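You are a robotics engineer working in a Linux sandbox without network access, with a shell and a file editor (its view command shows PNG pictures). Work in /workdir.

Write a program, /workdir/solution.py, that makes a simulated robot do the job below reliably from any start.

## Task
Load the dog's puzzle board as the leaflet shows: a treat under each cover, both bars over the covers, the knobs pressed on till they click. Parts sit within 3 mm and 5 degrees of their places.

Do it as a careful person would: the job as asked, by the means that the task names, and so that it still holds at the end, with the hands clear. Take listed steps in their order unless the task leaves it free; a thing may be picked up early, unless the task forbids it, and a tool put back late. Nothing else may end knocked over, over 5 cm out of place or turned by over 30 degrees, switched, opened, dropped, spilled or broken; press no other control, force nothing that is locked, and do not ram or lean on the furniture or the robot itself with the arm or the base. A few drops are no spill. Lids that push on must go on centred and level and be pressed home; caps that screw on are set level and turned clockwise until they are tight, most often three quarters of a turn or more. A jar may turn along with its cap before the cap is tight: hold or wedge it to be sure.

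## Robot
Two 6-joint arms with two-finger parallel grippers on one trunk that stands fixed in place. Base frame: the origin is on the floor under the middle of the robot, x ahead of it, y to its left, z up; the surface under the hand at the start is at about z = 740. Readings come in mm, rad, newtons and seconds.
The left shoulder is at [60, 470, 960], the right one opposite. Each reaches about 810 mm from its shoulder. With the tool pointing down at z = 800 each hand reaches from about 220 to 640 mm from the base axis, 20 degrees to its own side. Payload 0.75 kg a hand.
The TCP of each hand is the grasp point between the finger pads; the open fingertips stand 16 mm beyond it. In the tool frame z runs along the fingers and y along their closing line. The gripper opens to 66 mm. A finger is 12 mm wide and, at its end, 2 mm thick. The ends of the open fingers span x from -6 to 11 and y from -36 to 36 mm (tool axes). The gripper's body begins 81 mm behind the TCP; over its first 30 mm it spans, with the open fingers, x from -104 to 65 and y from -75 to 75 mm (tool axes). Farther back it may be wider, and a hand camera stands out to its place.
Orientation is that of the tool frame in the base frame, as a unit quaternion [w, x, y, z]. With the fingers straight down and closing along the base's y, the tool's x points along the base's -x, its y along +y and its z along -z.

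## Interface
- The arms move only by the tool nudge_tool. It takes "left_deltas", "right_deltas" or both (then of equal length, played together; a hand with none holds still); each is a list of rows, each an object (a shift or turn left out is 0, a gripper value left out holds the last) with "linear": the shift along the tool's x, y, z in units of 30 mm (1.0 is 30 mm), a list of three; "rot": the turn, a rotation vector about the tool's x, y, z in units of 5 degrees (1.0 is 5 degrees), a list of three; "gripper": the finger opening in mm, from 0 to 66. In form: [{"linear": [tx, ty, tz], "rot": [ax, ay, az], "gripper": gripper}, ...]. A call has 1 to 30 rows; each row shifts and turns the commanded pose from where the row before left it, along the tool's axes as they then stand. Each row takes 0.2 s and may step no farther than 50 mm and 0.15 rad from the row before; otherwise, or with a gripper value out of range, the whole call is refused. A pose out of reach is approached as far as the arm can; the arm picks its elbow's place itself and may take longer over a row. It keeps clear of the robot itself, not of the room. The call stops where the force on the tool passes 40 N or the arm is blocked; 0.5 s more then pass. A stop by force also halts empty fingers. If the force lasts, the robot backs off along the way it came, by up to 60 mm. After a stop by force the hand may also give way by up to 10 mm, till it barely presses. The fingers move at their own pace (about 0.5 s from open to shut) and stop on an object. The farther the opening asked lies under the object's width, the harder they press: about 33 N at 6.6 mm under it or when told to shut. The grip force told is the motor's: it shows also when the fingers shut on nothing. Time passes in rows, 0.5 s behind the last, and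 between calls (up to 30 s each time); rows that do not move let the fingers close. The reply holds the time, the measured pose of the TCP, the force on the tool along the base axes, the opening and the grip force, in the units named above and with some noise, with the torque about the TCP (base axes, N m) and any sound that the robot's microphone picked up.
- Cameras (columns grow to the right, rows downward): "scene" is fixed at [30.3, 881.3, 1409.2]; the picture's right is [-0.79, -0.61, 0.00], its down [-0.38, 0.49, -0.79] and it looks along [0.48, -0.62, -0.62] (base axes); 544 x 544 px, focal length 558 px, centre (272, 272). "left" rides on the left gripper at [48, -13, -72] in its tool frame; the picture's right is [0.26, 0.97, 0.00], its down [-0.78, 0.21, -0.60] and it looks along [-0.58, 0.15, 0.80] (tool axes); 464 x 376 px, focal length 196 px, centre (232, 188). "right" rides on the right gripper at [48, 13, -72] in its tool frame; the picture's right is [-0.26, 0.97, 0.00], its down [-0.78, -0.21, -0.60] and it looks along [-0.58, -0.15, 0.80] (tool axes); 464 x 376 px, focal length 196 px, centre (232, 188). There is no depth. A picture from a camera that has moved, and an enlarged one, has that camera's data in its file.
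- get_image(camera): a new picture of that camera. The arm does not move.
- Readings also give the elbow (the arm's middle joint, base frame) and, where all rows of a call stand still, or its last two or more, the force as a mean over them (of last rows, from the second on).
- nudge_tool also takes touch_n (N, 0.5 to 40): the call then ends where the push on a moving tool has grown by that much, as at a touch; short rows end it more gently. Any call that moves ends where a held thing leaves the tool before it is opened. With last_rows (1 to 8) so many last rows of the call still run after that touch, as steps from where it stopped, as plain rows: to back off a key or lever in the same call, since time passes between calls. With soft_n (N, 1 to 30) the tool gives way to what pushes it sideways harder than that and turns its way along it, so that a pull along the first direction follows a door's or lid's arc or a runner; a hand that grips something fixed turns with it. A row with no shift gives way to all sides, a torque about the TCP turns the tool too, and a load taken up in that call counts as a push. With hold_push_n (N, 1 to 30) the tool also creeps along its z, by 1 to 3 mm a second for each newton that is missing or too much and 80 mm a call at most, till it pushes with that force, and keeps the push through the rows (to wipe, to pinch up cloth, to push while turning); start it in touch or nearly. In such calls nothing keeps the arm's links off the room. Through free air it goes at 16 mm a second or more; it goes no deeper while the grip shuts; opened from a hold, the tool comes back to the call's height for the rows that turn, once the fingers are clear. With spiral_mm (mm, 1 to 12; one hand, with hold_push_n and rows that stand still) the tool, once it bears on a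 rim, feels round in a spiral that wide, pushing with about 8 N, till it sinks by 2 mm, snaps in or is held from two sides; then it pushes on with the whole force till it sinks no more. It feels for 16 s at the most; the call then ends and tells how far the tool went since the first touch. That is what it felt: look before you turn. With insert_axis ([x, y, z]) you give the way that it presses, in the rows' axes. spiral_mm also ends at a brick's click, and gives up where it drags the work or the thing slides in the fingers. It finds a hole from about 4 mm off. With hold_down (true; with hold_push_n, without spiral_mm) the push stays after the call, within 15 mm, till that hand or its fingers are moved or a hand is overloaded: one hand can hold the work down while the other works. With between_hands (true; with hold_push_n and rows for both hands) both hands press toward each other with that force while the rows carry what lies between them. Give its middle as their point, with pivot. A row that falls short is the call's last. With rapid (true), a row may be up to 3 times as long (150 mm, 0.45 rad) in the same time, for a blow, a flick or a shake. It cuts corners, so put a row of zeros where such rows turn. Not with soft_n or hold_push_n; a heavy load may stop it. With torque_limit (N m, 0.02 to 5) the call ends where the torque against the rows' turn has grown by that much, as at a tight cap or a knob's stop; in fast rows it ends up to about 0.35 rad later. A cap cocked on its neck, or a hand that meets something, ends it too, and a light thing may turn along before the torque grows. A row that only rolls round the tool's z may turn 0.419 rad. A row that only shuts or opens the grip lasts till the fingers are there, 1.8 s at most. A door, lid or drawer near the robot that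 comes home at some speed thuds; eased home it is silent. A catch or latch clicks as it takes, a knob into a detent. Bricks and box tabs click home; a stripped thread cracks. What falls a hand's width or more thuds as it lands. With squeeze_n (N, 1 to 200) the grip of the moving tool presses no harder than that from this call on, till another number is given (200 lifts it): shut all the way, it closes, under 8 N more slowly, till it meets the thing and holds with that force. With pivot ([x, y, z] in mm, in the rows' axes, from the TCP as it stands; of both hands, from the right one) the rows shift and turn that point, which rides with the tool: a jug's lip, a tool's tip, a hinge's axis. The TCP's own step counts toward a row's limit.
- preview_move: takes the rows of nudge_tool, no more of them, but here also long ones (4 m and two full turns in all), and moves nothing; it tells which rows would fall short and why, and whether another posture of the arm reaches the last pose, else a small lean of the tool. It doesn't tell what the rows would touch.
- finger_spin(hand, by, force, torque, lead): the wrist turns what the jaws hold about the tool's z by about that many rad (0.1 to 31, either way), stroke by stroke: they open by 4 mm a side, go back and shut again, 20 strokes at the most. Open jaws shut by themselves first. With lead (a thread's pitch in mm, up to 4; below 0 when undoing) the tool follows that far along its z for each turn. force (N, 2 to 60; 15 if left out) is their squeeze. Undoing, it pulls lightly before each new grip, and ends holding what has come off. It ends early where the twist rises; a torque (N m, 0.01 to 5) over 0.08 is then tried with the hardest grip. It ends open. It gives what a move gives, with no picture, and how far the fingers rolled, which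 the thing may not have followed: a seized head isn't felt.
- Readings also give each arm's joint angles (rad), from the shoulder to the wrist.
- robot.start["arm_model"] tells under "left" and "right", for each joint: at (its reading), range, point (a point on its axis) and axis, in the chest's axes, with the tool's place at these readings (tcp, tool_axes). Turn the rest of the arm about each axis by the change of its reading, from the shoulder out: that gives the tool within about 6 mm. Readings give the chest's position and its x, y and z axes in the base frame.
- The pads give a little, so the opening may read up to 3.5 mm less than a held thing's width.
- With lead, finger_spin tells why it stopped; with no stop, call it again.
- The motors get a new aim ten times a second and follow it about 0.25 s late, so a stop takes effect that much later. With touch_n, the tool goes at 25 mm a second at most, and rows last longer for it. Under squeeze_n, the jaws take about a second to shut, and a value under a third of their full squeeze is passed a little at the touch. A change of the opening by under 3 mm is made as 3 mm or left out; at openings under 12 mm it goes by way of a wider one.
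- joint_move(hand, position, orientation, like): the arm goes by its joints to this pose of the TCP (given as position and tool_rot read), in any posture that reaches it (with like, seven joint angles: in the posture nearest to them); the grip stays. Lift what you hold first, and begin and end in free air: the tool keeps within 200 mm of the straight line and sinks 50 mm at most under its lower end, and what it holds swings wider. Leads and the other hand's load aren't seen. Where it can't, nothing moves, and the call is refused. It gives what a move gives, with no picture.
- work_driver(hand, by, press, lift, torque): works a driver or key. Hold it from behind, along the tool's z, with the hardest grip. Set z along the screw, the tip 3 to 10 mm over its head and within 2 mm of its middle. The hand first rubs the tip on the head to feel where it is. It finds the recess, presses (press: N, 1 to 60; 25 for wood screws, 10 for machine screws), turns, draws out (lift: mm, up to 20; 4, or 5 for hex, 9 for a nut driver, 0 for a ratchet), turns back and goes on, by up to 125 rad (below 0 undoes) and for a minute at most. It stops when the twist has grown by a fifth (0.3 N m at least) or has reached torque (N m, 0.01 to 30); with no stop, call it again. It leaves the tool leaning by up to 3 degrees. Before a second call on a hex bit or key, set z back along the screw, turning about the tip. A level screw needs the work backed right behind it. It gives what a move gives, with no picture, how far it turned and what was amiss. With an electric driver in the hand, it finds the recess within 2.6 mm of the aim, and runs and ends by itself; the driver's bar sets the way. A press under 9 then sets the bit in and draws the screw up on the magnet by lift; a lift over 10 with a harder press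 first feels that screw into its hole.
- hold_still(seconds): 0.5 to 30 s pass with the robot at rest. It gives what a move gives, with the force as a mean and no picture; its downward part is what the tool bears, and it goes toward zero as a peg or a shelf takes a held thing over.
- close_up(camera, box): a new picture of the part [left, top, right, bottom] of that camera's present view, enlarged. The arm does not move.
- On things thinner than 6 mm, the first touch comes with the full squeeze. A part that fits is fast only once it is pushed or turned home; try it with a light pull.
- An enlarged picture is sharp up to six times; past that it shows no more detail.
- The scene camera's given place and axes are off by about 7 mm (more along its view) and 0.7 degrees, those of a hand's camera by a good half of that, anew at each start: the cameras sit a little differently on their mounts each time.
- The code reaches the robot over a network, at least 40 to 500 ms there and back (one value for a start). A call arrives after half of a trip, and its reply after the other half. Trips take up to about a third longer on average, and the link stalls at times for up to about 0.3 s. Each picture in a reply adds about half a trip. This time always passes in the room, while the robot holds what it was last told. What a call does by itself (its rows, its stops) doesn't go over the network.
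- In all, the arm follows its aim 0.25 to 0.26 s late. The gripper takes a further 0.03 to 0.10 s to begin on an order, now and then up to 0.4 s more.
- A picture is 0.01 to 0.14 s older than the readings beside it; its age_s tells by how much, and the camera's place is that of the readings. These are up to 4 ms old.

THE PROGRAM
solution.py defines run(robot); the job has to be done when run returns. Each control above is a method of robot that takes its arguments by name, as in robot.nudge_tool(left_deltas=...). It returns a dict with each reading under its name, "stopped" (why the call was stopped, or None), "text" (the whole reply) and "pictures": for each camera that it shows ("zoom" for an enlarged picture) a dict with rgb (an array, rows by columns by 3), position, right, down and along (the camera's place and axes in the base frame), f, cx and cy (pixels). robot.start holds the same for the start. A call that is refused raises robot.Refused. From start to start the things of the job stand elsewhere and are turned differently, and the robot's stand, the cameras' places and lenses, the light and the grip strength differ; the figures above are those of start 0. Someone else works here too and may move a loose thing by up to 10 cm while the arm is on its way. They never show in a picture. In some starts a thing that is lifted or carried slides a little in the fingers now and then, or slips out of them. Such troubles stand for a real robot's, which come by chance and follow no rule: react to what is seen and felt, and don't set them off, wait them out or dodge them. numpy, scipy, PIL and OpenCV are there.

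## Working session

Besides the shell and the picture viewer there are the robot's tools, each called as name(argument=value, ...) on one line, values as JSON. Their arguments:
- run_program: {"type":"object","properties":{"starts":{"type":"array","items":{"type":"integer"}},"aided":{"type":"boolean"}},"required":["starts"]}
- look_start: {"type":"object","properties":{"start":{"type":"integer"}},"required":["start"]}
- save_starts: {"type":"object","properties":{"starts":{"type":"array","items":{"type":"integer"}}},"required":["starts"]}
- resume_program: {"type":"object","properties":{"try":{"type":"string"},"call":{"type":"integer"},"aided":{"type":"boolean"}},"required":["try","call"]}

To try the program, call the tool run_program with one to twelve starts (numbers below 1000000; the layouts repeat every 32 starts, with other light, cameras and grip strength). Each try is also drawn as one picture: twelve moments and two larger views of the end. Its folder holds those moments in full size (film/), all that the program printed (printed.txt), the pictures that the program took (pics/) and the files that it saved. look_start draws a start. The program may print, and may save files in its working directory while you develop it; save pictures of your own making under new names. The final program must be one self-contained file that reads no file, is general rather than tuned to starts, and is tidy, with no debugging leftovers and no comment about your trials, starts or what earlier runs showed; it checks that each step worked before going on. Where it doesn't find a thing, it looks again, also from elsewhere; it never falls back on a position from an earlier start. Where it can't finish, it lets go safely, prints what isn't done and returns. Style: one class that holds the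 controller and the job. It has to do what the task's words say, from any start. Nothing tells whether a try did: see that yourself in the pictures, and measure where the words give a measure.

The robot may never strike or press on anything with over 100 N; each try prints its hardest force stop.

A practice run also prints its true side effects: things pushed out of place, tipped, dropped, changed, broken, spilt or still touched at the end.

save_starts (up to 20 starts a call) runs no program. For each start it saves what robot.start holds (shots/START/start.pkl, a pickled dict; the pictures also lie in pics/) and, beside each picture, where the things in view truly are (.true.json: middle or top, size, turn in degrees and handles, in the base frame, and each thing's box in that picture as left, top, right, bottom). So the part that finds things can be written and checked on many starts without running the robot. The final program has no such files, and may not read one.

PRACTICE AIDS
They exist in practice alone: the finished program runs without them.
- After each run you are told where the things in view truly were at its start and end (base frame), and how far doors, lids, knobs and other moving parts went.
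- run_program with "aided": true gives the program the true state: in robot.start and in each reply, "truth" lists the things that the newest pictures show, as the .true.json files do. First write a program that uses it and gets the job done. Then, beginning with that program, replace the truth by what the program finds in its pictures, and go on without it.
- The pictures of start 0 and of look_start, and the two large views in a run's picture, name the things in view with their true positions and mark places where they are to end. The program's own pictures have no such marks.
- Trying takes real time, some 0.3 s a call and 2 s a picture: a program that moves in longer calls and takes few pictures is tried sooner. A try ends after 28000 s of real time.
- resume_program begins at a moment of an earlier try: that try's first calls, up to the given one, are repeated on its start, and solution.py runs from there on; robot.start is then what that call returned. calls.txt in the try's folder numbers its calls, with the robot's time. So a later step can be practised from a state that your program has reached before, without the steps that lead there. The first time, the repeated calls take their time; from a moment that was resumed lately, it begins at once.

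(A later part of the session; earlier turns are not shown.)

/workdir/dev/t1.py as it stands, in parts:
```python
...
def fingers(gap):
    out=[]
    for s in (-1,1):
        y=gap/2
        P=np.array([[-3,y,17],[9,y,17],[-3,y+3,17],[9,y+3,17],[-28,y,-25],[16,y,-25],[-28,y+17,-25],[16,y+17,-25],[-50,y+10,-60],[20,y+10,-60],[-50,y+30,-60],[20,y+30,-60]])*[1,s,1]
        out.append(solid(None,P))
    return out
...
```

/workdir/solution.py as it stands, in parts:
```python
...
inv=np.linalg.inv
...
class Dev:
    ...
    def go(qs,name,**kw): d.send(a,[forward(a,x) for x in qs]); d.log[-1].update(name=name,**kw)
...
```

View /workdir/tmp/a.png

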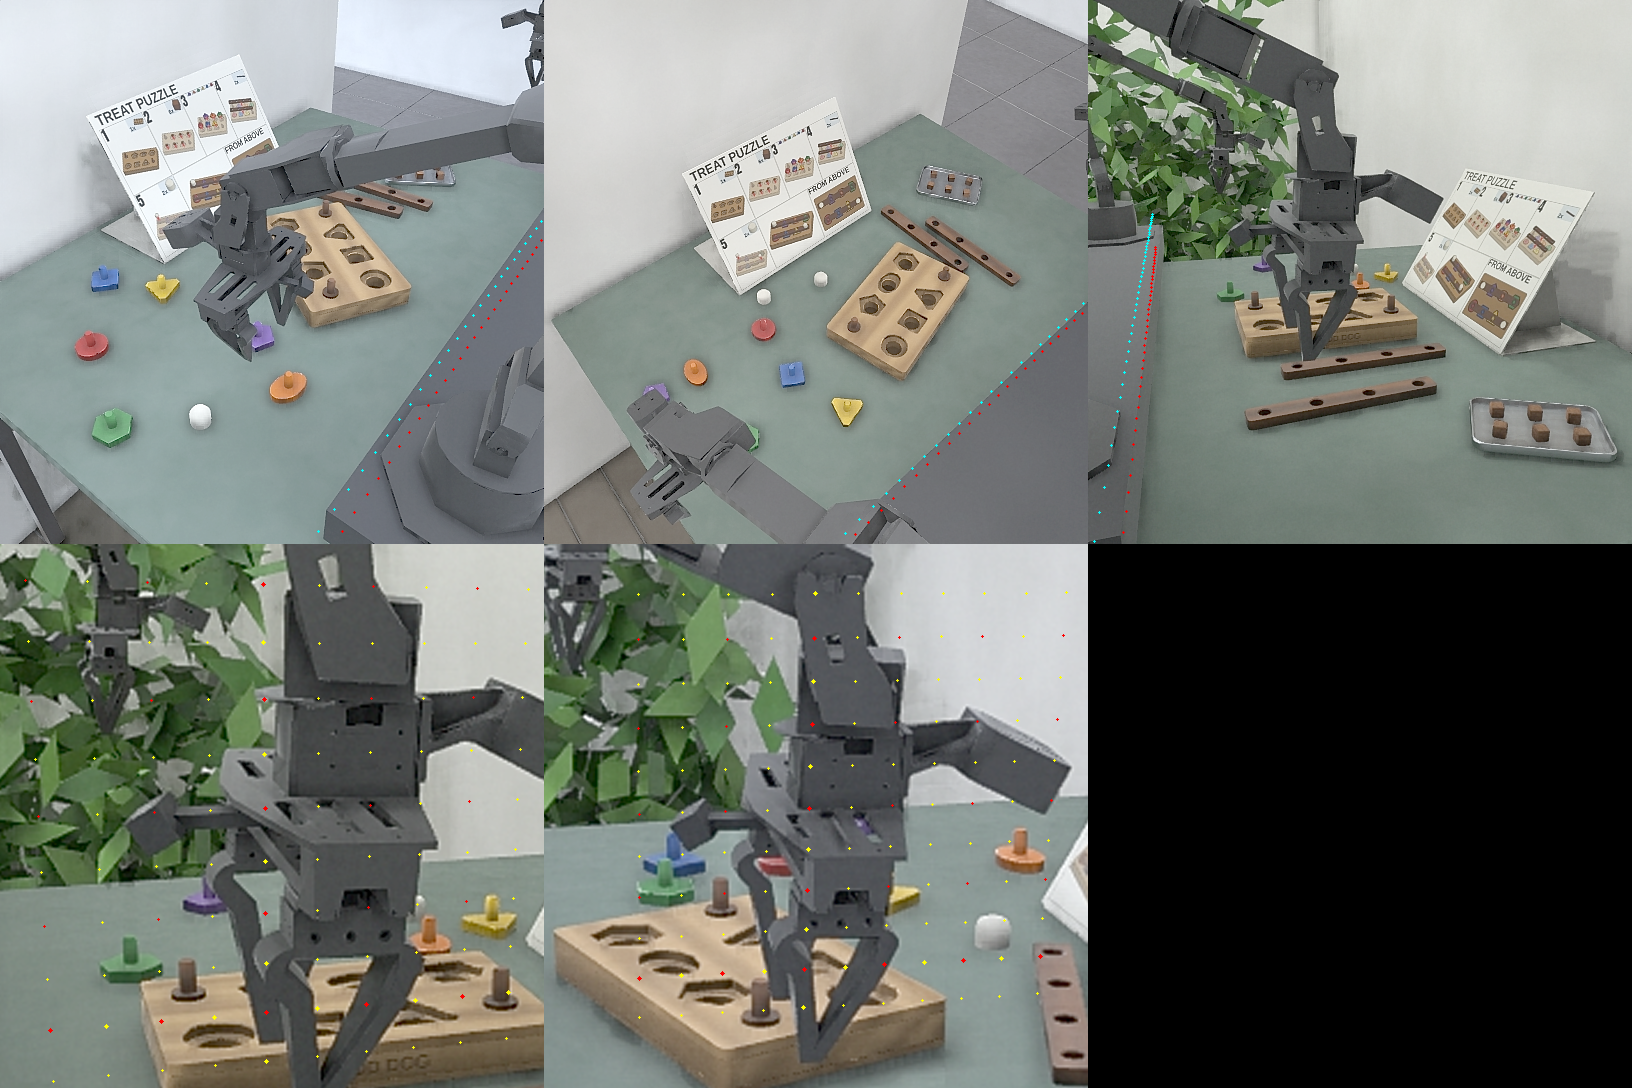

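```bash
cd /workdir; cat > src/a_head.py <<'EOF'
"""Loads the dog's puzzle board: six treats, six covers, two bars and two knobs.

The hand cameras find every part by fitting its outline to the edges in their
pictures. Views of the board calibrate both arms at the start. The board is then
drawn within reach, and each part is measured on the table, again in the fingers
over its place, and once more after it has been let go.

Lengths are in mm and angles in rad. A pose is a 4 x 4 matrix; a thing's origin
is the middle of its underside.
"""
from types import SimpleNamespace as Record

import cv2
import numpy as np
from numpy.linalg import inv, norm
from scipy.optimize import least_squares
from scipy.spatial import ConvexHull
from scipy.spatial.transform import Rotation

DEGREE = np.pi / 180
UP = np.array([0., 0., 1.])


# Poses

def shift(x, y, z):
    x, y, z = np.broadcast_arrays(x, y, z)
    pose = np.tile(np.eye(4), x.shape + (1, 1))
    pose[..., :3, 3] = np.stack([x, y, z], -1)
    return pose


def turn(axis, angle):
    i, j = (axis + 1) % 3, (axis + 2) % 3
    pose = np.tile(np.eye(4), np.shape(angle) + (1, 1))
    pose[..., i, i] = pose[..., j, j] = np.cos(angle)
    pose[..., j, i], pose[..., i, j] = np.sin(angle), -np.sin(angle)
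    return pose


def from_twist(twist):
    pose = shift(*twist[:3])
    pose[:3, :3] = Rotation.from_rotvec(twist[3:]).as_matrix()
    return pose


def to_twist(pose):
    return np.r_[pose[:3, 3], Rotation.from_matrix(pose[:3, :3]).as_rotvec()]


def carry(pose, points):
    return np.asarray(points) @ pose[:3, :3].T + pose[:3, 3]


def unit(vectors):
    return vectors / norm(vectors, axis=-1, keepdims=True)


def raised(pose, height):
    return shift(0, 0, height) @ pose


def heading(pose):
    return np.arctan2(pose[1, 0], pose[0, 0])


def tilt(pose):
    return np.arccos(np.clip(pose[2, 2], -1, 1))


def apart(one, other):
    return norm(one[:2, 3] - other[:2, 3])


def pointing(yaw, lean):
    """The fingers point down, leaning towards the compass direction yaw."""
    return turn(2, yaw) @ turn(1, np.pi - np.asarray(lean))


# The arm, from its shoulder: waist, shoulder, elbow, forearm roll, wrist pitch, wrist roll

UPPER_ARM, ELBOW_OFFSET, FOREARM, HAND = 300., 59.5, 300., 199.8
JOINT_RANGE = np.array([[-1.5, -1.2, .45, -1.7, .22, -2.9], [1.5, 1.2, 2.9, 1.7, 2.15, 2.9]])
PLATFORM_FRONT, PLATFORM_TOP = 170., 835.


def forward(q):
    return (turn(2, q[..., 0]) @ turn(1, q[..., 1]) @ shift(ELBOW_OFFSET, 0, UPPER_ARM)
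            @ turn(1, q[..., 2]) @ shift(0, 0, FOREARM)
            @ turn(2, q[..., 3]) @ turn(1, q[..., 4]) @ turn(2, q[..., 5]) @ shift(0, 0, HAND))


def inverse(pose):
    wrist = pose[..., :3, 3] - HAND * pose[..., :3, 2]
    upper, kink = np.hypot(ELBOW_OFFSET, UPPER_ARM), np.arctan2(ELBOW_OFFSET, UPPER_ARM)
    cosine = ((wrist ** 2).sum(-1) - upper ** 2 - FOREARM ** 2) / (2 * upper * FOREARM)
    bend = np.arccos(np.clip(cosine, -1, 1))
    waist = np.arctan2(wrist[..., 1], wrist[..., 0])
    shoulder = (np.arctan2(norm(wrist[..., :2], axis=-1), wrist[..., 2]) - kink
                - np.arctan2(FOREARM * np.sin(bend), upper + FOREARM * np.cos(bend)))
    rest = turn(1, -shoulder - bend - kink) @ turn(2, -waist) @ pose
    return np.stack([waist, shoulder, bend + kink, np.arctan2(rest[..., 1, 2], rest[..., 0, 2]),
                     np.arccos(np.clip(rest[..., 2, 2], -1, 1)),
                     np.arctan2(rest[..., 2, 1], -rest[..., 2, 0])], -1)


def within_range(q, spare=0.):
    return ((q > JOINT_RANGE[0] + spare) & (q < JOINT_RANGE[1] - spare)).all(-1)


def jacobian(q, point=(0, 0, 0)):
    """How a point of the tool shifts, and how the tool turns, with each joint."""
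    pose, nudged = forward(q), forward(q + 1e-5 * np.eye(6))
    return np.array([np.r_[carry(p, point) - carry(pose, point), to_twist(p @ inv(pose))[3:]]
                     for p in nudged]).T / 1e-5


# Shapes. An outline is a list of sides, each given by its outward normal and its distance.

def polygon(distances, first=0.):
    angles = first * DEGREE + np.arange(len(distances)) * 2 * np.pi / len(distances)
    return np.c_[np.cos(angles), np.sin(angles), distances]


def ellipse(a, b, count=24):
    x, y, _ = polygon(np.zeros(count)).T
    return np.c_[x, y, np.hypot(a * x, b * y)]


def rectangle(a, b, corner):
    x, y, _ = polygon(np.zeros(16)).T
    return np.c_[x, y, (a - corner) * abs(x) + (b - corner) * abs(y) + corner]


def ring(outline, grow, z, at=(0, 0)):
    pairs = np.stack([outline, np.roll(outline, -1, 0)], 1)
    corners = np.linalg.solve(pairs[..., :2], pairs[..., 2:] + grow)[..., 0] + at
    return np.c_[corners, np.full(len(corners), z)]


def solid(colour, points):
    """A convex body. One without a colour is not looked for; it only hides other things."""
    return Record(colour=colour, points=points,
                  planes=np.unique(ConvexHull(points).equations.round(4), axis=0))


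def prism(colour, outline, profile, at=(0, 0)):
    return solid(colour, np.vstack([ring(outline, grow, z, at) for grow, z in profile]))


def rim(colour, points, bevel=0.):
    """An edge of a top face, which lies to the left of it."""
    return Record(colour=colour, points=points, bevel=bevel)


def dotted(loop, pitch):
    """Evenly spaced points along a closed line, and its direction at each."""
    sides = np.roll(loop, -1, 0) - loop
    lengths = norm(sides, axis=1)
    ends = np.cumsum(lengths)
    marks = np.arange(pitch / 2, ends[-1], pitch)
    k = np.searchsorted(ends, marks)
    return loop[k] + sides[k] * (1 - (ends[k] - marks) / lengths[k])[:, None], sides[k]


def pierces(body, eye, points, margin, depth):
    """Whether the rays from the eye, drawn depth times as far as the points, meet the body."""
    outside = body.planes[:, :3] @ eye + body.planes[:, 3] - margin
    rate = (points - eye) @ body.planes[:, :3].T + 1e-9
    crossing = -outside / rate
    return (np.where(rate < 0, crossing, 0).max(1, initial=0)
            < np.where(rate > 0, crossing, np.inf).min(1, initial=depth))


# The gripper: a finger's sections as (z, least x, greatest x, thickness), then boxes behind them

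FINGER = [(17.5, -3, 8, 2), (-25, -12, 17, 19), (-42, -17, 21, 29), (-66, -21, 21, 27)]
GRIPPER_BOXES = [((-28, 28), (-75, 75), (-111, -78)), ((42, 66), (-24, 24), (-92, -69)),
                 ((-104, -25), (-25, 25), (-150, -95))]
PAD = np.array([2.5, 0., 11.])


def finger_section(section, gap, side):
    z, low, high, thickness = section
    return np.array([[x, side * (gap / 2 + y), z]
                     for x, y in ((low, 0), (high, 0), (high, thickness), (low, thickness))])


def gripper_points(gap):
    levels = [np.array([np.interp(-z, [-s[0] for s in FINGER], column) for column in zip(*FINGER)])
              for z in np.arange(FINGER[0][0], FINGER[-1][0], -7.)]
    points = [dotted(finger_section(level, gap, side), 6)[0] for level in levels for side in (-1, 1)]
    for box in GRIPPER_BOXES:
        axes = [np.linspace(low, high, int((high - low) / 14) + 2) for low, high in box]
        points.append(np.stack(np.meshgrid(*axes), -1).reshape(-1, 3))
    return np.vstack(points)


# The puzzle

TINTS = {'table': (-.17, -.07), 'white': (0, 0), 'wood': (.25, -.38), 'brown': (.33, -.25),
         'red': (.98, -.04), 'blue': (-.5, .58), 'yellow': (.2, -1.19), 'green': (-.62, -.54),
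         'orange': (.66, -.72), 'purple': (.27, .66)}
BOARD_TOP, RECESS_FLOOR, WELL_FLOOR, COLLAR_TOP, POST_TOP = 39., 30., 10., 44., 70.
POSTS = [(116, -46), (-116, 46)]
BAR_HOLES = [-111, -35, 41, 111]


def cover_kind(colour, outline, symmetry, well):
    plate = prism(colour, outline, [(-1, 0), (0, 1), (0, 12.3), (-1, 13.3)])
    stem = prism(colour, ellipse(6.8, 6.8, 16), [(0, 13.3), (0, 35.5), (-1.6, 38)])
    return Record(colour=colour, outline=outline, symmetry=symmetry, well=well, solids=[plate, stem],
                  rims=[], pitch=1.5, height=38, face=11, width=14, tips=17.5, sides=24, squeeze=200)


COVERS = {
    'round cover': cover_kind('red', ellipse(25.9, 25.9), 24, (-106, -46)),
    'square cover': cover_kind('blue', polygon([23.4, 31.4] * 4), 4, (-30, -46)),
    'triangle cover': cover_kind('yellow', polygon([32.5, 20.5] * 3, 90), 3, (46, -46)),
    'pentagon cover': cover_kind('purple', polygon([23.9] * 5, -90), 5, (-46, 46)),
    'oval cover': cover_kind('orange', ellipse(30.9, 20.9), 2, (30, 46)),
    'hexagon cover': cover_kind('green', polygon([25.5] * 6, 90), 6, (106, 46))}
TREAT = Record(colour='brown', outline=rectangle(8.5, 8.5, 2.5), symmetry=4, rims=[], pitch=1.,
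               solids=[prism('brown', rectangle(8.5, 8.5, 2.5), [(-1.8, 0), (0, 2), (0, 15), (-1.8, 17)])],
               height=17, face=13, width=17, tips=4., sides=4, squeeze=5)
BAR = Record(colour='brown', outline=rectangle(135, 16, 5.5), symmetry=1, pitch=2.5,
             solids=[prism('brown', rectangle(135, 16, 5.5), [(0, 0), (0, 14)])],
             rims=[rim('brown', ring(ellipse(8.5, 8.5), 0, 14, (x, 0))[::-1]) for x in BAR_HOLES],
             height=14, face=10, width=32, tips=3., sides=2, squeeze=200)
KNOB = Record(colour='white', outline=ellipse(15, 15), symmetry=24, rims=[], pitch=1.5,
              solids=[prism('white', ellipse(15, 15), [(-1.5, 0), (0, 2), (0, 21), (-3.4, 26)])],
              height=26, face=13, width=30, tips=4., sides=24, squeeze=200)


def board_kind(covered=()):
    """The board, with these kinds of cover in their recesses."""
    outline = rectangle(150, 95, 9)
    rims = [rim('wood', ring(outline, 0, BOARD_TOP))]
    solids = [prism(None, outline, [(0, 0), (0, BOARD_TOP - 2)])]
    for post in POSTS:
        solids.append(prism(None, ellipse(7, 7, 12), [(0, BOARD_TOP), (0, POST_TOP)], post))
    for kind in COVERS.values():
        if any(kind is other for other in covered):
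            for body in kind.solids:
                points = body.points + [*kind.well, RECESS_FLOOR]
                points[:, 2] = np.maximum(points[:, 2], BOARD_TOP)
                solids.append(solid(kind.colour, points))
        else:
            rims.append(rim('wood', ring(kind.outline, 2.05, BOARD_TOP, kind.well)[::-1], 1.5))
    return Record(colour='wood', outline=outline, symmetry=1, rims=rims, solids=solids, pitch=3.,
                  height=POST_TOP, face=BOARD_TOP)


# Pictures

def chroma(rgb):
    logs = np.log(rgb + 4)
    return logs[..., ::2] - logs[..., 1:2]


def likeness(rgb, cast, colour):
    """Near 1 where the tint is nearer to this colour than to any other, in light or shade."""
    tint, distance = chroma(rgb) - cast, {}
    for name, pure in TINTS.items():
        pure = np.float32(pure)
        strength = np.clip(tint @ pure / (pure @ pure + 1e-6), .8, 1.4)
        distance[name] = norm(tint - strength[..., None] * pure, axis=-1)
    own = distance.pop(colour)
    return 1 / (1 + (own / (np.min(list(distance.values()), 0) + 1e-4)) ** 4)


def pixels(view, points):
    seen = carry(inv(view.pose), points)
    return (view.centre + view.focal * seen[..., :2] / np.maximum(seen[..., 2:], 1e-3)).astype(np.float32)


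def shown(view, spots):
    """Whether these pixels lie in the picture and clear of the fingers."""
    height, width = view.open.shape
    return view.open[np.clip(spots[..., 1], 0, height - 1).astype(int),
                     np.clip(spots[..., 0], 0, width - 1).astype(int)] > 0


def sampled(view, spots):
    spots = np.clip(spots, -9, 9999)
    return cv2.remap(view.rgb, spots[..., 0], spots[..., 1], cv2.INTER_LINEAR,
                     borderMode=cv2.BORDER_REPLICATE)


def contour(view, kind, pose, screens):
    """Yields the visible stretches of a thing's edges: points and outward normals in its frame."""
    camera = inv(pose) @ view.pose
    eye = camera[:3, 3]
    loops = [(edge.colour, edge.points, edge.bevel, None) for edge in kind.rims]
    for body in kind.solids:
        seen = carry(inv(camera), body.points)
        ahead = seen[:, 2] > 8
        if body.colour and ahead.sum() > 3:
            hull = cv2.convexHull(np.float32(seen[ahead, :2] / seen[ahead, 2:]), clockwise=True,
                                  returnPoints=False)[:, 0]
            loops.append((body.colour, body.points[ahead][hull], 0., body))
    for colour, loop, bevel, owner in loops:
        points, ways = dotted(loop, kind.pitch)
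        if bevel:
            lip = bevel * (unit(np.cross(ways, UP)) - UP)
            points = points + lip * ((np.cross(points - eye, ways) * lip).sum(1) > 0)[:, None]
        clear = shown(view, pixels(view, carry(pose, points)))
        points, ways, clear = points[clear], ways[clear], clear[clear]
        for body in kind.solids:
            if body is not owner:
                blends = owner is not None and body.colour == colour
                clear &= ~pierces(body, eye, points, *((.7, np.inf) if blends else (-.2, .99)))
        for screen in screens:
            into = inv(screen.pose) @ pose
            for body in screen.kind.solids:
                clear &= ~pierces(body, carry(into, eye), carry(into, points), 1.5, .97)
        if clear.any():
            yield colour, owner is None, points[clear], unit(np.cross(points - eye, ways)[clear])


def edges(view, kind, pose, span, screens):
    """Seeks each edge point along its normal; a row holds point, normal, offset, pixel size, found."""
    rows = [np.zeros((0, 9))]
    for colour, is_rim, points, normals in contour(view, kind, pose, screens):
        places, across = carry(pose, points), normals @ pose[:3, :3].T
        pixel = .5 / norm(pixels(view, places + .5 * across) - pixels(view, places), axis=1)
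        stride = np.maximum(span / 16, .4 * pixel)
        offsets = stride[:, None] * np.arange(-20, 21)
        rgb = sampled(view, pixels(view, places[:, None] + offsets[..., None] * across[:, None]))
        alike = likeness(rgb, view.arm.cast, colour)
        change = rgb[:, 3:-5] - rgb[:, 5:-3]
        if is_rim:
            bright = alike * rgb[..., 0]
            strength = np.sqrt((bright[:, 3:-5] - bright[:, 5:-3]).clip(0)
                               * (change[..., 0] + .3 * norm(change, axis=2)).clip(0))
        else:
            strength = norm(change, axis=2) * (alike[:, :-8] - alike[:, 8:]).clip(0)
        before, at, after = strength[:, :-2], strength[:, 1:-1], strength[:, 2:]
        peaks = at * ((at >= before) & (at > after))
        best = np.arange(len(points)), peaks.argmax(1)
        between = .5 * (before - after)[best] / np.minimum((before - 2 * at + after)[best], -1e-6)
        offset = (best[1] - 15 + between.clip(-.5, .5)) * stride
        rows.append(np.c_[points, normals, offset, pixel, peaks[best] > 3])
    return np.vstack(rows)


def track(views, kind, guess, spread, spans, screens=(), start=None):
    """Fits a thing's pose to its edges, seeking them within each span in turn.

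    spread tells how far the guess may be off: sideways, in height, and in degrees of tilt and turn.
    """
    sideways, height, tipped, turned = spread
    prior = np.diag(np.array([sideways, sideways, height, tipped * DEGREE, tipped * DEGREE,
                              turned * DEGREE]) ** -2.)
    pose = guess if start is None else start
    for span in spans:
        rows = np.vstack([edges(view, kind, pose, span, screens) for view in views])
        slopes = np.c_[rows[:, 3:6], np.cross(rows[:, :3], rows[:, 3:6])]
        offset, pixel, found = rows[:, 6:].T
        move, strayed = np.zeros(6), to_twist(inv(guess) @ pose)
        for slack in (3, 2, 1, 1, 1):
            miss = (offset - slopes @ move) / (slack * np.maximum(span / 6, .6 * pixel))
            weight = found / (1 + miss ** 2) / (.4 + pixel) ** 2
            info = slopes.T @ (slopes * weight[:, None])
            move = np.linalg.solve(info + prior, slopes.T @ (weight * offset) - prior @ strayed)
        pose = pose @ from_twist(move)
    good = (found * (abs(offset - slopes @ move) < .5 + .8 * pixel)).sum()
    girth = len(dotted(ring(kind.outline, 0, 0), kind.pitch)[0])
    return Record(pose=pose, info=info, score=good / max(len(rows), 12), share=good / girth / len(views))


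# A map of the table top

CELL = 3.
CELLS = np.stack(np.meshgrid(np.arange(150, 930, CELL), np.arange(-810, 810, CELL), indexing='ij'), -1)


def cell_of(points):
    index = np.round((points[..., :2] - CELLS[0, 0]) / CELL).astype(int)
    return tuple(np.clip(index[..., k], 0, CELLS.shape[k] - 1) for k in (0, 1))


def paint(grid, points, value):
    corners = np.int32(np.round((points[:, 1::-1] - CELLS[0, 0, ::-1]) / CELL * 16))
    cv2.fillConvexPoly(grid, cv2.convexHull(corners), value, shift=4)


def stencil(kind, yaw):
    """Scores up to 2 where the thing's outline is filled and has an empty band around it."""
    size = int(norm(ring(kind.outline, 18, 0), axis=1).max() / CELL) + 1
    spots = np.stack(np.mgrid[-size:size + 1, -size:size + 1], -1) * CELL @ turn(2, yaw)[:2, :2]
    beyond = (spots @ kind.outline[:, :2].T - kind.outline[:, 2]).max(-1)
    inside, band = beyond < -1, (beyond > 5) & (beyond < 16)
    return np.float32(inside / inside.sum() - band / band.sum())


EOF
cat > src/b_arms.py <<'EOF'
# Joint friction: how far the command must lead a joint that moves, to either side of its rest
FRICTION = np.array([.003, .022, .0085, .0035, .005, .0045])
TRAVEL_HEIGHT = 96.
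COARSE, FINE = (14, 10, 7, 5, 3, 2, 1.5), (5, 3, 2, 1.5, 1.5)


class PuzzleLoader:
    """The controller and the job. A step that fails raises RuntimeError and is tried anew."""

    def __init__(self, robot):
        self.robot = robot
        self.table = 740.
        self.arms = []
        for hand, sign in (('left', -1), ('right', 1)):
            model = robot.start['arm_model'][hand]
            shoulder = shift(*np.round(np.add(model['point'][1], robot.start['chest position'])))
            self.arms.append(Record(
                hand=hand, signs=np.array([sign, 1, 1, sign, 1, sign]), shoulder=shoulder, base=shoulder,
                offsets=np.zeros(6), mount=np.eye(4), cast=np.zeros(2, np.float32),
                aim=None, way=np.zeros(6), parked=False, held=None, hold=None))
        self.read(robot.start)
        self.board = Record(name='board', kind=board_kind(), pose=None, seat=None)
        kinds = [('treat', TREAT)] * 6 + list(COVERS.items()) + [('bar', BAR)] * 2 + [('knob', KNOB)] * 2
        self.parts = [Record(name=name, kind=kind, pose=None, seat=None) for name, kind in kinds]
        self.bare = np.zeros(CELLS.shape[:2], bool)

    # Moving the arms

    def read(self, reply):
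        self.reply = reply
        for arm in self.arms:
            q = np.array(reply[arm.hand + '_joint angles'])[[0, 1, 3, 4, 5, 6]] * arm.signs
            miss = reply[arm.hand + '_position'] - (arm.shoulder @ forward(q))[:3, 3]
            slopes = jacobian(q)[:3]
            arm.q = q + slopes.T @ np.linalg.solve(slopes @ slopes.T + 4e4 * np.eye(3), miss)
            arm.gap = reply[arm.hand + '_finger_gap']
            arm.force = np.array(reply[arm.hand + '_wrist_force'])

    def call(self, control, **arguments):
        try:
            self.read(getattr(self.robot, control)(**arguments))
        except self.robot.Refused as refusal:
            raise RuntimeError(f'{control} was refused: {refusal}') from None
        return self.reply

    @staticmethod
    def tool(arm, q=None):
        """Where the tool truly is at these joint readings."""
        return arm.base @ forward((arm.q if q is None else q) + arm.offsets)

    @staticmethod
    def joints(arm, pose):
        """The joint readings at which the tool truly has this pose."""
        return inverse(inv(arm.base) @ pose) - arm.offsets

    @staticmethod
    def lead(arm, q):
        """How far the command has to be ahead of the joints, against friction and weight."""
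        pose = forward(q)
        load = norm(pose[:2, 3] - HAND * pose[:2, 2]) / 500
        return (arm.way * FRICTION + [0, -.026, -.005, 0, 0, 0]) * [1, load, 1, 1, 1, 1]

    def anchor(self, arm):
        """Gives the arm an absolute command where it stands, so that relative rows can follow."""
        arm.way = np.zeros(6)
        aim = arm.q + self.lead(arm, arm.q)
        pose = arm.shoulder @ forward(aim)
        x, y, z, w = Rotation.from_matrix(pose[:3, :3]).as_quat()
        self.call('joint_move', hand=arm.hand, position=pose[:3, 3].tolist(), orientation=[w, x, y, z],
                  like=np.insert(aim * arm.signs, 2, 0).tolist())
        arm.aim = aim

    def send(self, arm, aims):
        """Plays these joint commands as rows; returns what the robot told of them."""
        rows, text = [], ''
        for aim in aims:
            whole = to_twist(inv(forward(arm.aim)) @ forward(aim))
            count = 1 + int(max(norm(whole[:3]) / 42, norm(whole[3:]) / .13))
            poses = forward(np.linspace(arm.aim, aim, count + 1))
            for step in map(to_twist, inv(poses[:-1]) @ poses[1:]):
                rows.append({'linear': (step[:3] / 30).tolist(), 'rot': (step[3:] / DEGREE / 5).tolist()})
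            arm.aim = aim
        arm.parked = False
        for first in range(0, len(rows), 30):
            reply = self.call('nudge_tool', **{arm.hand + '_deltas': rows[first:first + 30]})
            text += reply['text']
            if reply['stopped']:
                self.back_off(arm)
                raise RuntimeError(f'the {arm.hand} arm was stopped: {reply["stopped"]}')
        return text

    def back_off(self, arm):
        """Rises out of a contact after a stop, which leaves the command unknown."""
        row = {'linear': (self.tool(arm)[2, :3] * .5).tolist()}
        self.call('nudge_tool', **{arm.hand + '_deltas': [row] * 6})
        self.anchor(arm)

    def glide(self, arm, goals, pace=25.):
        """Moves through these poses by at most pace a row, keeping to the heights between them."""
        aims, q = [], arm.q
        for goal in goals:
            start, end = self.tool(arm, q), self.joints(arm, goal)
            if not within_range(end, -.1):
                raise RuntimeError(f'the {arm.hand} arm cannot reach there')
            count = 1 + int(max(norm(goal[:3, 3] - start[:3, 3]) / pace, abs(end - q).max() / .11))
            poses = self.tool(arm, np.linspace(q, end, count + 1)[1:])
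            line = np.linspace(start[:3, 3], goal[:3, 3], count + 1)[1:]
            axes = slice(0, 3) if apart(start, goal) < 60 and abs(end - q)[3:].max() < .5 else slice(2, 3)
            poses[:, axes, 3] = line[:, axes]
            for step in self.joints(arm, poses):
                arm.way = np.where(abs(step - q) > 4e-4, np.sign(step - q), arm.way)
                q = step
                aims.append(q + self.lead(arm, q))
            aims.append(aims[-1])
        self.send(arm, aims)

    def trim(self, arm, goal, point, pace=4.):
        """Makes a small move of a point of the tool, by as few of the stickier joints as will do."""
        slopes, now = jacobian(arm.q + arm.offsets, point), self.tool(arm)
        error = np.r_[carry(goal, point) - carry(now, point), to_twist(goal @ inv(now))[3:]]
        slack = np.array([.15, .15, 1.2, .7 * DEGREE, .7 * DEGREE, .2 * DEGREE])
        for free in ([3, 4, 5], [0, 3, 4, 5], [1, 3, 4, 5], [0, 1, 3, 4, 5], [0, 1, 2, 3, 4, 5]):
            move = np.zeros(6)
            move[free] = np.linalg.lstsq(slopes[:, free] / slack[:, None], error / slack, rcond=None)[0]
            if (abs(slopes @ move - error) < slack).all():
                break
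        way = np.where(abs(move) > 8e-4, np.sign(move), arm.way)
        before = self.lead(arm, arm.q)
        arm.way = way
        start = arm.aim + .85 * (self.lead(arm, arm.q) - before)
        count = 1 + int(norm(error[:3]) / pace)
        return self.send(arm, [start + move * min(k / count, 1) for k in range(1, count + 2)])

    def settle(self, arm, goal, point=PAD, within=.7):
        """Trims until the point is that near its goal sideways, and the tool is set right."""
        for _ in range(7):
            now = self.tool(arm)
            miss, twist = carry(goal, point) - carry(now, point), to_twist(goal @ inv(now))[3:] / DEGREE
            if (norm(miss[:2]) < within and abs(miss[2]) < 2.5
                    and norm(twist[:2]) < 1.2 and abs(twist[2]) < within / 2):
                return
            self.trim(arm, raised(goal, -miss[2] * (abs(miss[2]) < 2.5)), point)

    def underside(self, arm, pose):
        """The lowest height of the gripper and what it holds, with the tool at this pose."""
        points = gripper_points(arm.gap)
        if arm.held:
            points = np.vstack([points, carry(arm.hold, arm.held.kind.solids[0].points)])
        return carry(pose, points)[:, 2].min()

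    def aloft(self, arm, pose):
        return raised(pose, max(0., self.table + TRAVEL_HEIGHT - self.underside(arm, pose)))

    def travel(self, arm, goal):
        """Goes up, over everything on the table and down, with the other arm out of the way."""
        for other in self.arms:
            if other is not arm:
                self.park(other)
        now = self.tool(arm)
        self.glide(arm, [self.aloft(arm, now), self.aloft(arm, goal), goal])

    def park(self, arm):
        if not arm.parked:
            outward = -.25 * arm.signs[0]
            goal = arm.shoulder @ turn(2, outward) @ shift(290, 0, 0) @ pointing(0, 0)
            self.glide(arm, [self.aloft(arm, self.tool(arm)), goal], 35)
            arm.parked = True

    def grip(self, arm, gap, squeeze=200):
        self.call('nudge_tool', squeeze_n=squeeze, **{arm.hand + '_deltas': [{'gripper': gap}]})

EOF
cat > src/c_sight.py <<'EOF'
    # Seeing

    def look(self, arm, points=None):
        """Takes a picture with the hand's camera, enlarged on these points if there are any."""
        if points is None:
            picture = self.call('get_image', camera=arm.hand)['pictures'][arm.hand]
        else:
            picture = self.call('close_up', camera=arm.hand, box=self.box(arm, points))['pictures']['zoom']
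        camera = shift(*picture['position'])
        camera[:3, :3] = Rotation.from_matrix(
            np.array([picture['right'], picture['down'], picture['along']]).T).as_matrix()
        view = Record(arm=arm, q=arm.q, gap=arm.gap, focal=picture['f'],
                      centre=np.array([picture['cx'], picture['cy']]) - .5,
                      rgb=cv2.GaussianBlur(np.float32(picture['rgb']), (0, 0), .7),
                      lens=inv(arm.shoulder @ forward(arm.q)) @ camera)
        if points is None:
            arm.view = view
        self.orient(view)
        return view

    def box(self, arm, points):
        """The part of the camera's present view that shows these points."""
        view = Record(**{**vars(arm.view), 'pose': self.tool(arm) @ arm.mount @ arm.view.lens})
        spots, size = pixels(view, points), np.array(view.open.shape[::-1])
        half = size / 2 * np.clip(((np.ptp(spots, axis=0) + 24) / size).max(), .2, 1)
        middle = np.clip((spots.min(0) + spots.max(0)) / 2, half, size - half)
        return [int(edge) for edge in np.r_[middle - half, middle + half]]

    def orient(self, view):
        """Works out where the camera stood and which pixels the fingers leave open."""
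        tool = self.tool(view.arm, view.q)
        view.pose = tool @ view.arm.mount @ view.lens
        hidden = np.zeros(view.rgb.shape[:2], np.uint8)
        for side in (-1, 1):
            sections = [carry(tool, finger_section(section, view.gap, side)) for section in FINGER]
            for pair in zip(sections, sections[1:]):
                spots = np.int32(np.clip(pixels(view, np.vstack(pair)), -9999, 9999))
                cv2.fillConvexPoly(hidden, cv2.convexHull(spots), 1)
        margin = 2 * int(view.focal / (90 if view.arm.offsets.any() else 16)) + 1
        view.open = np.pad(1 - cv2.dilate(hidden, np.ones((margin, margin)))[3:-3, 3:-3], 3)

    def from_above(self, view, height):
        """The picture laid out on the map, for that height, and the cells that it shows."""
        places = np.dstack([CELLS, np.full(CELLS.shape[:2], self.table + height)])
        spots = pixels(view, places)
        steep = unit(view.pose[:3, 3] - places)[..., 2] > .42
        return sampled(view, spots), shown(view, spots) & steep & (CELLS[..., 0] > PLATFORM_FRONT)

    def balance(self, arm, views):
        """Takes the camera's colour cast from the commonest tint before the robot, the table's."""
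        middle = (abs(CELLS - [470, 0]) < [230, 520]).all(-1)
        tints = np.vstack([chroma(rgb[known & middle]) for rgb, known in
                           (self.from_above(view, 0) for view in views)])
        tint = np.median(tints, 0)
        for reach in (.3, .15, .08, .05, .05):
            tint = np.median(tints[norm(tints - tint, axis=1) < reach], 0)
        arm.cast = np.float32(tint - TINTS['table'])

    def note_bare(self, view):
        rgb, known = self.from_above(view, 0)
        self.bare |= known & (likeness(rgb, view.arm.cast, 'table') > .5)

    def screens(self, thing):
        """The other things that may stand between a camera and this one."""
        for part in self.parts:
            if part.seat is not None:
                part.pose = self.board.pose @ part.seat
        for arm in self.arms:
            if arm.held:
                arm.held.pose = self.tool(arm) @ arm.hold
        fitted = [part for part in self.parts if part.seat is not None and part.kind.width > 20]
        others = self.parts + [self.board]
        if thing is self.board:
            others = fitted + [arm.held for arm in self.arms if arm.held]
        return [other for other in others if other is not thing and other.pose is not None]

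    def spot(self, view, kind, level=0., spread=(30, 3, 1, 30)):
        """Every fit of this kind of thing that the view bears out, standing level above the table."""
        rgb, known = self.from_above(view, level + kind.face)
        signal = np.float32(known * (2 * likeness(rgb, view.arm.cast, kind.colour) - 1))
        long = kind.symmetry == 1
        yaws = np.arange(0, np.pi, 5 * DEGREE) if long else np.arange(0, 2 * np.pi / kind.symmetry, .35)
        if not hasattr(kind, 'stencils'):
            kind.stencils = [stencil(kind, yaw) for yaw in yaws]
        scores = np.array([cv2.filter2D(signal, -1, pattern, borderType=cv2.BORDER_CONSTANT)
                           for pattern in kind.stencils])
        fits = []
        for _ in range(10):
            k, i, j = np.unravel_index(scores.argmax(), scores.shape)
            if scores[k, i, j] < .8:
                break
            place = shift(*CELLS[i, j], self.table + level)
            tries = [yaws[k], yaws[k] + np.pi] if long else yaws
            spans = COARSE[2 * (kind is TREAT):]
            fits.append(max((track([view], kind, place @ turn(2, yaw), spread, spans) for yaw in tries),
                            key=lambda fit: fit.score))
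            taken = np.zeros(known.shape, np.uint8)
            paint(taken, carry(place @ turn(2, yaws[k]), ring(kind.outline, 16, 0) * (1 + .4 * long)), 1)
            scores[:, taken > 0] = 0
        return [fit for fit in fits if fit.score > .7 and fit.share > .5]

    def take_stock(self, views, levels=(0.,)):
        """Gives a pose to each missing part that these views show."""
        for kind in {id(part.kind): part.kind for part in self.parts if part.pose is None}.values():
            fits = [fit for view in views for level in levels
                    for fit in self.spot(view, kind, level + 4 * (kind is TREAT and not level))]
            for fit in sorted(fits, key=lambda fit: -fit.score - .2 * min(fit.share, 1)):
                missing = [part for part in self.parts if part.kind is kind and part.pose is None]
                if missing and self.plausible(kind, fit.pose):
                    missing[0].pose = fit.pose

    def plausible(self, kind, pose):
        """Whether a new find is not just a piece of something that is known."""
        middle = carry(pose, [0, 0, kind.face / 2])
        for other in self.parts + [self.board]:
            if other.pose is not None:
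                inside = carry(inv(other.pose), middle)
                beyond = (other.kind.outline[:, :2] @ inside[:2] - other.kind.outline[:, 2]).max()
                if beyond < 7 and inside[2] < other.kind.face + 3:
                    return False
        return True

    def viewpoint(self, arm, target, bearing, elevation, distance, roll=0.):
        """The tool pose from which the camera sees the target, above the fingers in its picture."""
        lens = arm.view.lens[:3, 3]
        ray = unit(np.array([-.27, -lens[1] / 150, 1.]))
        pose = pointing(bearing, np.pi / 2 - elevation - np.arcsin(-ray[0])) @ turn(2, roll)
        return shift(*target) @ pose @ shift(*-(lens + distance * ray))

    def sweep(self, arm, twist=0.):
        """Pictures of all the table that lies within this arm's reach."""
        views = []
        for radius, lean, bearings in ((400, -5, (-.25, .4, 1.)), (520, 25, (.85, .35, -.1))):
            for bearing in bearings:
                swing = turn(2, arm.signs[0] * (bearing + twist / 2))
                self.travel(arm, arm.shoulder @ swing @ shift(radius, 0, 20) @ pointing(twist, lean * DEGREE))
                views.append(self.look(arm))
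        return views

    def find_board(self, views, spread=(30, 3, 1, 30)):
        fits = [fit for view in views for fit in self.spot(view, self.board.kind, spread=spread)]
        if not fits:
            raise RuntimeError('the board is not to be seen')
        self.board.pose = max(fits, key=lambda fit: fit.score + .05 * fit.share).pose

    def study_board(self, arm, count=8):
        """Views the board from the most varied postures, and fits it in each view."""
        target = carry(self.board.pose, [0, 0, BOARD_TOP])
        bearing = np.arctan2(*(target - arm.shoulder[:3, 3])[1::-1])
        poses = np.array([self.viewpoint(arm, target, bearing + swing, elevation * DEGREE, distance, roll)
                          for swing in (-.9, -.45, 0, .45, .9) for elevation in (42, 55, 70, 85)
                          for distance in (230, 280) for roll in (-1.1, -.5, 0, .5, 1.1)])
        postures = self.joints(arm, poses)
        usable = within_range(postures, .15) & (poses[:, 2, 3] > self.table + 125) & (poses[:, 0, 3] < 580)
        poses, postures = poses[usable], postures[usable] * [2, 1.5, 1, 1.5, 1.5, .7]
        chosen = [norm(postures - postures.mean(0), axis=1).argmin()]
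        while len(chosen) < count:
            chosen.append(norm(postures[:, None] - postures[chosen], axis=2).min(1).argmax())
        sightings = []
        for k in chosen[:1] + sorted(chosen[1:], key=lambda k: postures[k, 5]):
            self.travel(arm, poses[k])
            view = self.look(arm)
            guesses = [fit.pose for fit in self.spot(view, self.board.kind, spread=(30, 15, 4, 30))]
            fits = [track([view], self.board.kind, guess, (30, 30, 5, 5), (20,) + COARSE)
                    for guess in guesses + [self.board.pose]]
            fit = max(fits, key=lambda fit: fit.score)
            if fit.score > .8 and fit.share > .6:
                doubt = inv(fit.info) + np.diag([.3] * 3 + [.001] * 3) ** 2
                sightings.append(Record(view=view, camera=inv(fit.pose) @ view.pose,
                                        weight=inv(np.linalg.cholesky(doubt))))
        return sightings

    def calibrate(self, sightings):
        """Fits joint offsets and camera mounts so that all sightings show one level board."""
        rough = shift(*self.board.pose[:2, 3], self.table) @ turn(2, heading(self.board.pose))
        doubt = np.r_[50, 50, 4, .2, np.tile(np.r_[[.02, .008, .008, .04, .04, .04], [3.5] * 3, [.005] * 5], 2)]

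        def misses(values):
            self.board.pose = rough @ shift(*values[:3]) @ turn(2, values[3])
            for arm, own in zip(self.arms, values[4:].reshape(2, -1)):
                arm.offsets, arm.mount = own[:6], from_twist(own[6:12])
                arm.base = arm.shoulder @ turn(0, own[12]) @ turn(1, own[13])
            return np.array([s.weight @ to_twist(s.camera @ inv(
                self.tool(s.view.arm, s.view.q) @ s.view.arm.mount @ s.view.lens) @ self.board.pose)
                for s in sightings])

        best = least_squares(lambda x: np.r_[misses(x * doubt).ravel(), x], np.zeros(len(doubt)),
                             loss='soft_l1', f_scale=3).x
        agree = norm(misses(best * doubt), axis=1) < 8
        self.table = self.board.pose[2, 3]
        return all(sum(ok for ok, s in zip(agree, sightings) if s.view.arm is arm) >= 6 for arm in self.arms)

    def survey(self):
        """Calibrates the arms on the board and finds the parts."""
        views = []
        for arm in self.arms:
            self.anchor(arm)
            self.grip(arm, 66)
        for arm in self.arms:
            own = self.sweep(arm)
            self.balance(arm, own)
            views += own
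        self.find_board(views, (30, 15, 4, 30))
        for _ in range(3):
            sightings = [sighting for arm in self.arms[::-1] for sighting in self.study_board(arm)]
            if sightings and self.calibrate(sightings):
                break
        else:
            raise RuntimeError('the views of the board do not agree')
        for view in views + [sighting.view for sighting in sightings]:
            self.orient(view)
            self.note_bare(view)
        self.take_stock(views)

EOF
cat > dev/tail_survey.py <<'EOF'

import pickle, time
class Dev(PuzzleLoader):
    views=[]
    def look(self,arm,points=None):
        v=super().look(arm,points); p=list(self.reply['pictures'].values())[0]
        self.views.append(dict(hand=arm.hand,q=v.q,gap=v.gap,focal=v.focal,centre=v.centre,rgb=p['rgb'],lens=v.lens,t=self.reply['t'])); return v
    def calibrate(self,sightings):
        ok=super().calibrate(sightings)
        for a in self.arms: print(a.hand,np.degrees(a.offsets),to_twist(a.mount)[:3],np.degrees(to_twist(a.mount)[3:]),np.degrees(to_twist(a.base)[3:]),a.cast)
        print('calib',ok,len(sightings),self.table,np.array([norm(s.weight@to_twist(s.camera@inv(self.tool(s.view.arm,s.view.q)@s.view.arm.mount@s.view.lens)@self.board.pose)) for s in sightings]))
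        return ok
def run(robot):
    np.set_printoptions(precision=2,suppress=True,linewidth=200)
    d=Dev(robot); t=time.process_time()
    try: d.survey()
    except RuntimeError as e: print('ERR',e)
    print('cpu',time.process_time()-t,'t',d.reply['t'])
    for p in [d.board]+d.parts: print(p.name,None if p.pose is None else (p.pose[:3,3],round(heading(p.pose)/DEGREE,1)))
    pickle.dump(dict(views=d.views,arms=[{k:v for k,v in vars(a).items() if k!='view'} for a in d.arms],table=d.table,bare=d.bare,things=[(p.name,p.pose) for p in [d.board]+d.parts]),open('log.pkl','wb'))
EOF
cat src/a_head.py src/b_arms.py src/c_sight.py dev/tail_survey.py > solution.py; python -c "import solution"
```

```text
(no output)
```

run_program(starts=[1,8])

```text
start 1: the program crashed; ended at 12 s after 7 calls; force stops 0; side effects: none; picture: runs/010_start1/film.png
truly, at the start (base frame, mm): puzzle board middle [465.0, 49.0, 775.0], turned -27.0 degrees; dog treat middle [412.0, -367.0, 752.0], turned -84.0 degrees; dog treat middle [411.0, -415.0, 752.0], turned -103.0 degrees; dog treat middle [460.0, -368.0, 752.0], turned -87.0 degrees; dog treat middle [459.0, -416.0, 752.0], turned -76.0 degrees; dog treat middle [508.0, -369.0, 752.0], turned -96.0 degrees; dog treat middle [507.0, -417.0, 752.0], turned -81.0 degrees; round cover middle [614.0, 312.0, 759.0], turned -66.0 degrees; square cover middle [751.0, 341.0, 759.0], turned -109.0 degrees; triangle cover middle [480.0, 269.0, 759.0], turned -99.0 degrees; hexagon cover middle [278.0, 362.0, 759.0], turned -116.0 degrees; oval cover middle [505.0, 489.0, 759.0], turned -9.0 degrees; pentagon cover middle [537.0, 391.0, 759.0], turned 86.0 degrees; lock bar middle [478.0, -154.0, 747.0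], turned -7.0 degrees; lock bar middle [546.0, -244.0, 747.0], turned 4.0 degrees; lock knob middle [710.0, 416.0, 753.0], turned 1.0 degrees
truly, at the end (base frame, mm): puzzle board middle [465.0, 49.0, 775.0], turned -27.0 degrees; dog treat middle [412.0, -367.0, 752.0], turned -84.0 degrees; dog treat middle [411.0, -415.0, 752.0], turned -103.0 degrees; dog treat middle [460.0, -368.0, 752.0], turned -87.0 degrees; dog treat middle [459.0, -416.0, 752.0], turned -76.0 degrees; dog treat middle [508.0, -369.0, 752.0], turned -96.0 degrees; dog treat middle [507.0, -417.0, 752.0], turned -81.0 degrees; round cover middle [614.0, 312.0, 759.0], turned -66.0 degrees; square cover middle [751.0, 341.0, 759.0], turned -109.0 degrees; triangle cover middle [480.0, 269.0, 759.0], turned -99.0 degrees; oval cover middle [505.0, 489.0, 759.0], turned -9.0 degrees; pentagon cover middle [537.0, 391.0, 759.0], turned 86.0 degrees; lock bar middle [478.0, -154.0, 747.0], turned -7.0 degrees; lock bar middle [546.0, -244.0, 747.0], turned 4.0 degrees; lock knob middle [710.0, 416.0, 753.0], turned 1.0 degrees; treat tray middle [460.0, -392.0, 746.0], turned -91.0 degrees
Traceback (most recent call last):
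  File "solution.py", line 797, in run
    try: d.survey()
         ~~~~~~~~^^
  File "solution.py", line 767, in survey
    own = self.sweep(arm)
  File "solution.py", line 704, in sweep
    views.append(self.look(arm))
                 ~~~~~~~~~^^^^^
  File "solution.py", line 787, in look
    v=super().look(arm,points); p=list(self.reply['pictures'].values())[0]
  File "solution.py", line 573, in look
    picture = self.call('get_image', camera=arm.hand)['pictures'][arm.hand]
              ~~~~~~~~~^^^^^^^^^^^^^^^^^^^^^^^^^^^^^^
  File "solution.py", line 437, in call
    self.read(getattr(self.robot, control)(**arguments))
    ~~~~~~~~~^^^^^^^^^^^^^^^^^^^^^^^^^^^^^^^^^^^^^^^^^^^
  File "solution.py", line 428, in read
    q = np.array(reply[arm.hand + '_joint angles'])[[0, 1, 3, 4, 5, 6]] * arm.signs
                 ~~~~~^^^^^^^^^^^^^^^^^^^^^^^^^^^^
KeyError: 'left_joint angles'

start 8: the program crashed; ended at 13 s after 7 calls; force stops 0; side effects: none; picture: runs/010_start8/film.png
truly, at the start (base frame, mm): puzzle board middle [373.0, 99.0, 775.0], turned 90.0 degrees; dog treat middle [496.0, -217.0, 752.0], turned -82.0 degrees; dog treat middle [496.0, -265.0, 752.0], turned -101.0 degrees; dog treat middle [544.0, -216.0, 752.0], turned -85.0 degrees; dog treat middle [544.0, -264.0, 752.0], turned -74.0 degrees; dog treat middle [592.0, -216.0, 752.0], turned -94.0 degrees; dog treat middle [592.0, -264.0, 752.0], turned -79.0 degrees; round cover middle [370.0, 333.0, 759.0], turned 67.0 degrees; square cover middle [527.0, 560.0, 759.0], turned -78.0 degrees; triangle cover middle [565.0, 35.0, 759.0], turned 99.0 degrees; hexagon cover middle [495.0, 354.0, 759.0], turned -82.0 degrees; oval cover middle [641.0, 112.0, 759.0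], turned -86.0 degrees; pentagon cover middle [622.0, 461.0, 759.0], turned -156.0 degrees; lock bar middle [536.0, -93.0, 747.0], turned 2.0 degrees; lock bar middle [555.0, -150.0, 747.0], turned -180.0 degrees; lock knob middle [726.0, 416.0, 753.0], turned -56.0 degrees
truly, at the end (base frame, mm): puzzle board middle [373.0, 99.0, 775.0], turned 90.0 degrees; dog treat middle [496.0, -217.0, 752.0], turned -82.0 degrees; dog treat middle [496.0, -265.0, 752.0], turned -101.0 degrees; dog treat middle [544.0, -216.0, 752.0], turned -85.0 degrees; dog treat middle [544.0, -264.0, 752.0], turned -74.0 degrees; dog treat middle [592.0, -216.0, 752.0], turned -94.0 degrees; dog treat middle [592.0, -264.0, 752.0], turned -79.0 degrees; round cover middle [370.0, 333.0, 759.0], turned 67.0 degrees; square cover middle [527.0, 560.0, 759.0], turned -78.0 degrees; triangle cover middle [565.0, 35.0, 759.0], turned 99.0 degrees; hexagon cover middle [495.0, 354.0, 759.0], turned -82.0 degrees; oval cover middle [641.0, 112.0, 759.0], turned -86.0 degrees; pentagon cover middle [622.0, 461.0, 759.0], turned -156.0 degrees; lock bar middle [536.0, -93.0, 747.0], turned 2.0 degrees; lock bar middle [555.0, -150.0, 747.0], turned -180.0 degrees; lock knob middle [726.0, 416.0, 753.0], turned -56.0 degrees
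Traceback (most recent call last):
  File "solution.py", line 797, in run
    try: d.survey()
         ~~~~~~~~^^
  File "solution.py", line 767, in survey
    own = self.sweep(arm)
  File "solution.py", line 704, in sweep
    views.append(self.look(arm))
                 ~~~~~~~~~^^^^^
  File "solution.py", line 787, in look
    v=super().look(arm,points); p=list(self.reply['pictures'].values())[0]
  File "solution.py", line 573, in look
    picture = self.call('get_image', camera=arm.hand)['pictures'][arm.hand]
              ~~~~~~~~~^^^^^^^^^^^^^^^^^^^^^^^^^^^^^^
  File "solution.py", line 437, in call
    self.read(getattr(self.robot, control)(**arguments))
    ~~~~~~~~~^^^^^^^^^^^^^^^^^^^^^^^^^^^^^^^^^^^^^^^^^^^
  File "solution.py", line 428, in read
    q = np.array(reply[arm.hand + '_joint angles'])[[0, 1, 3, 4, 5, 6]] * arm.signs
                 ~~~~~^^^^^^^^^^^^^^^^^^^^^^^^^^^^
KeyError: 'left_joint angles'
```

```bash
cd /workdir; python - <<'EOF'
s=open('src/c_sight.py').read()
s=s.replace("""            picture = self.call('get_image', camera=arm.hand)['pictures'][arm.hand]
        else:
            picture = self.call('close_up', camera=arm.hand, box=self.box(arm, points))['pictures']['zoom']
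""","""            picture = self.robot.get_image(camera=arm.hand)['pictures'][arm.hand]
        else:
            picture = self.robot.close_up(camera=arm.hand, box=self.box(arm, points))['pictures']['zoom']
""")
s=s.replace("""        view = Record(arm=arm, q=arm.q, gap=arm.gap, focal=picture['f'],
                      centre=np.array([picture['cx'], picture['cy']]) - .5,
                      rgb=cv2.GaussianBlur(np.float32(picture['rgb']), (0, 0), .7),
                      lens=inv(arm.shoulder @ forward(arm.q)) @ camera)
""","""        arm.lenses.append(to_twist(inv(arm.shoulder @ forward(arm.q)) @ camera))
        lens = from_twist(np.median(arm.lenses, 0))
        arm.q = inverse(inv(arm.shoulder) @ camera @ inv(lens))
        view = Record(arm=arm, q=arm.q, gap=arm.gap, lens=lens, focal=picture['f'],
                      centre=np.array([picture['cx'], picture['cy']]) - .5,
                      rgb=cv2.GaussianBlur(np.float32(picture['rgb']), (0, 0), .7))
""")
open('src/c_sight.py','w').write(s)
s=open('src/b_arms.py').read()
s=s.replace("cast=np.zeros(2, np.float32),\n","cast=np.zeros(2, np.float32), lenses=[],\n")
open('src/b_arms.py','w').write(s)
s=open('dev/tail_survey.py').read()
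s=s.replace("; p=list(self.reply['pictures'].values())[0]","").replace("rgb=p['rgb']","rgb=np.uint8(v.rgb+.5)")
open('dev/tail_survey.py','w').write(s)
EOF
cat src/a_head.py src/b_arms.py src/c_sight.py dev/tail_survey.py > solution.py; wc src/*; cat runs/010_start1/calls.txt; cat runs/010_start1/pics/*left.json | tail -c 600
```

```text
  396  2208 17074 src/a_head.py
  171  1003  8460 src/b_arms.py
  216  1380 12043 src/c_sight.py
  783  4591 37577 total
1 0.8 s joint_move
2 1.6 s nudge_tool
3 2.4 s joint_move
4 3.2 s nudge_tool
5 7.1 s nudge_tool
6 11.5 s nudge_tool
7 11.6 s get_image
{"position": [320.9, 239.8, 1075.1], "right": [-0.2525, 0.9675, 0.0105], "down": [0.7821, 0.1977, 0.5909], "along": [0.5696, 0.1575, -0.8066], "f": 195.7, "cx": 232.0, "cy": 188.0, "age_s": 0.046}{"position": [408.6, 547.6, 1057.7], "right": [-0.4868, 0.8732, 0.0242], "down": [0.7499, 0.4037, 0.524], "along": [0.4478, 0.2733, -0.8514], "f": 195.7, "cx": 232.0, "cy": 188.0, "age_s": 0.05}
```

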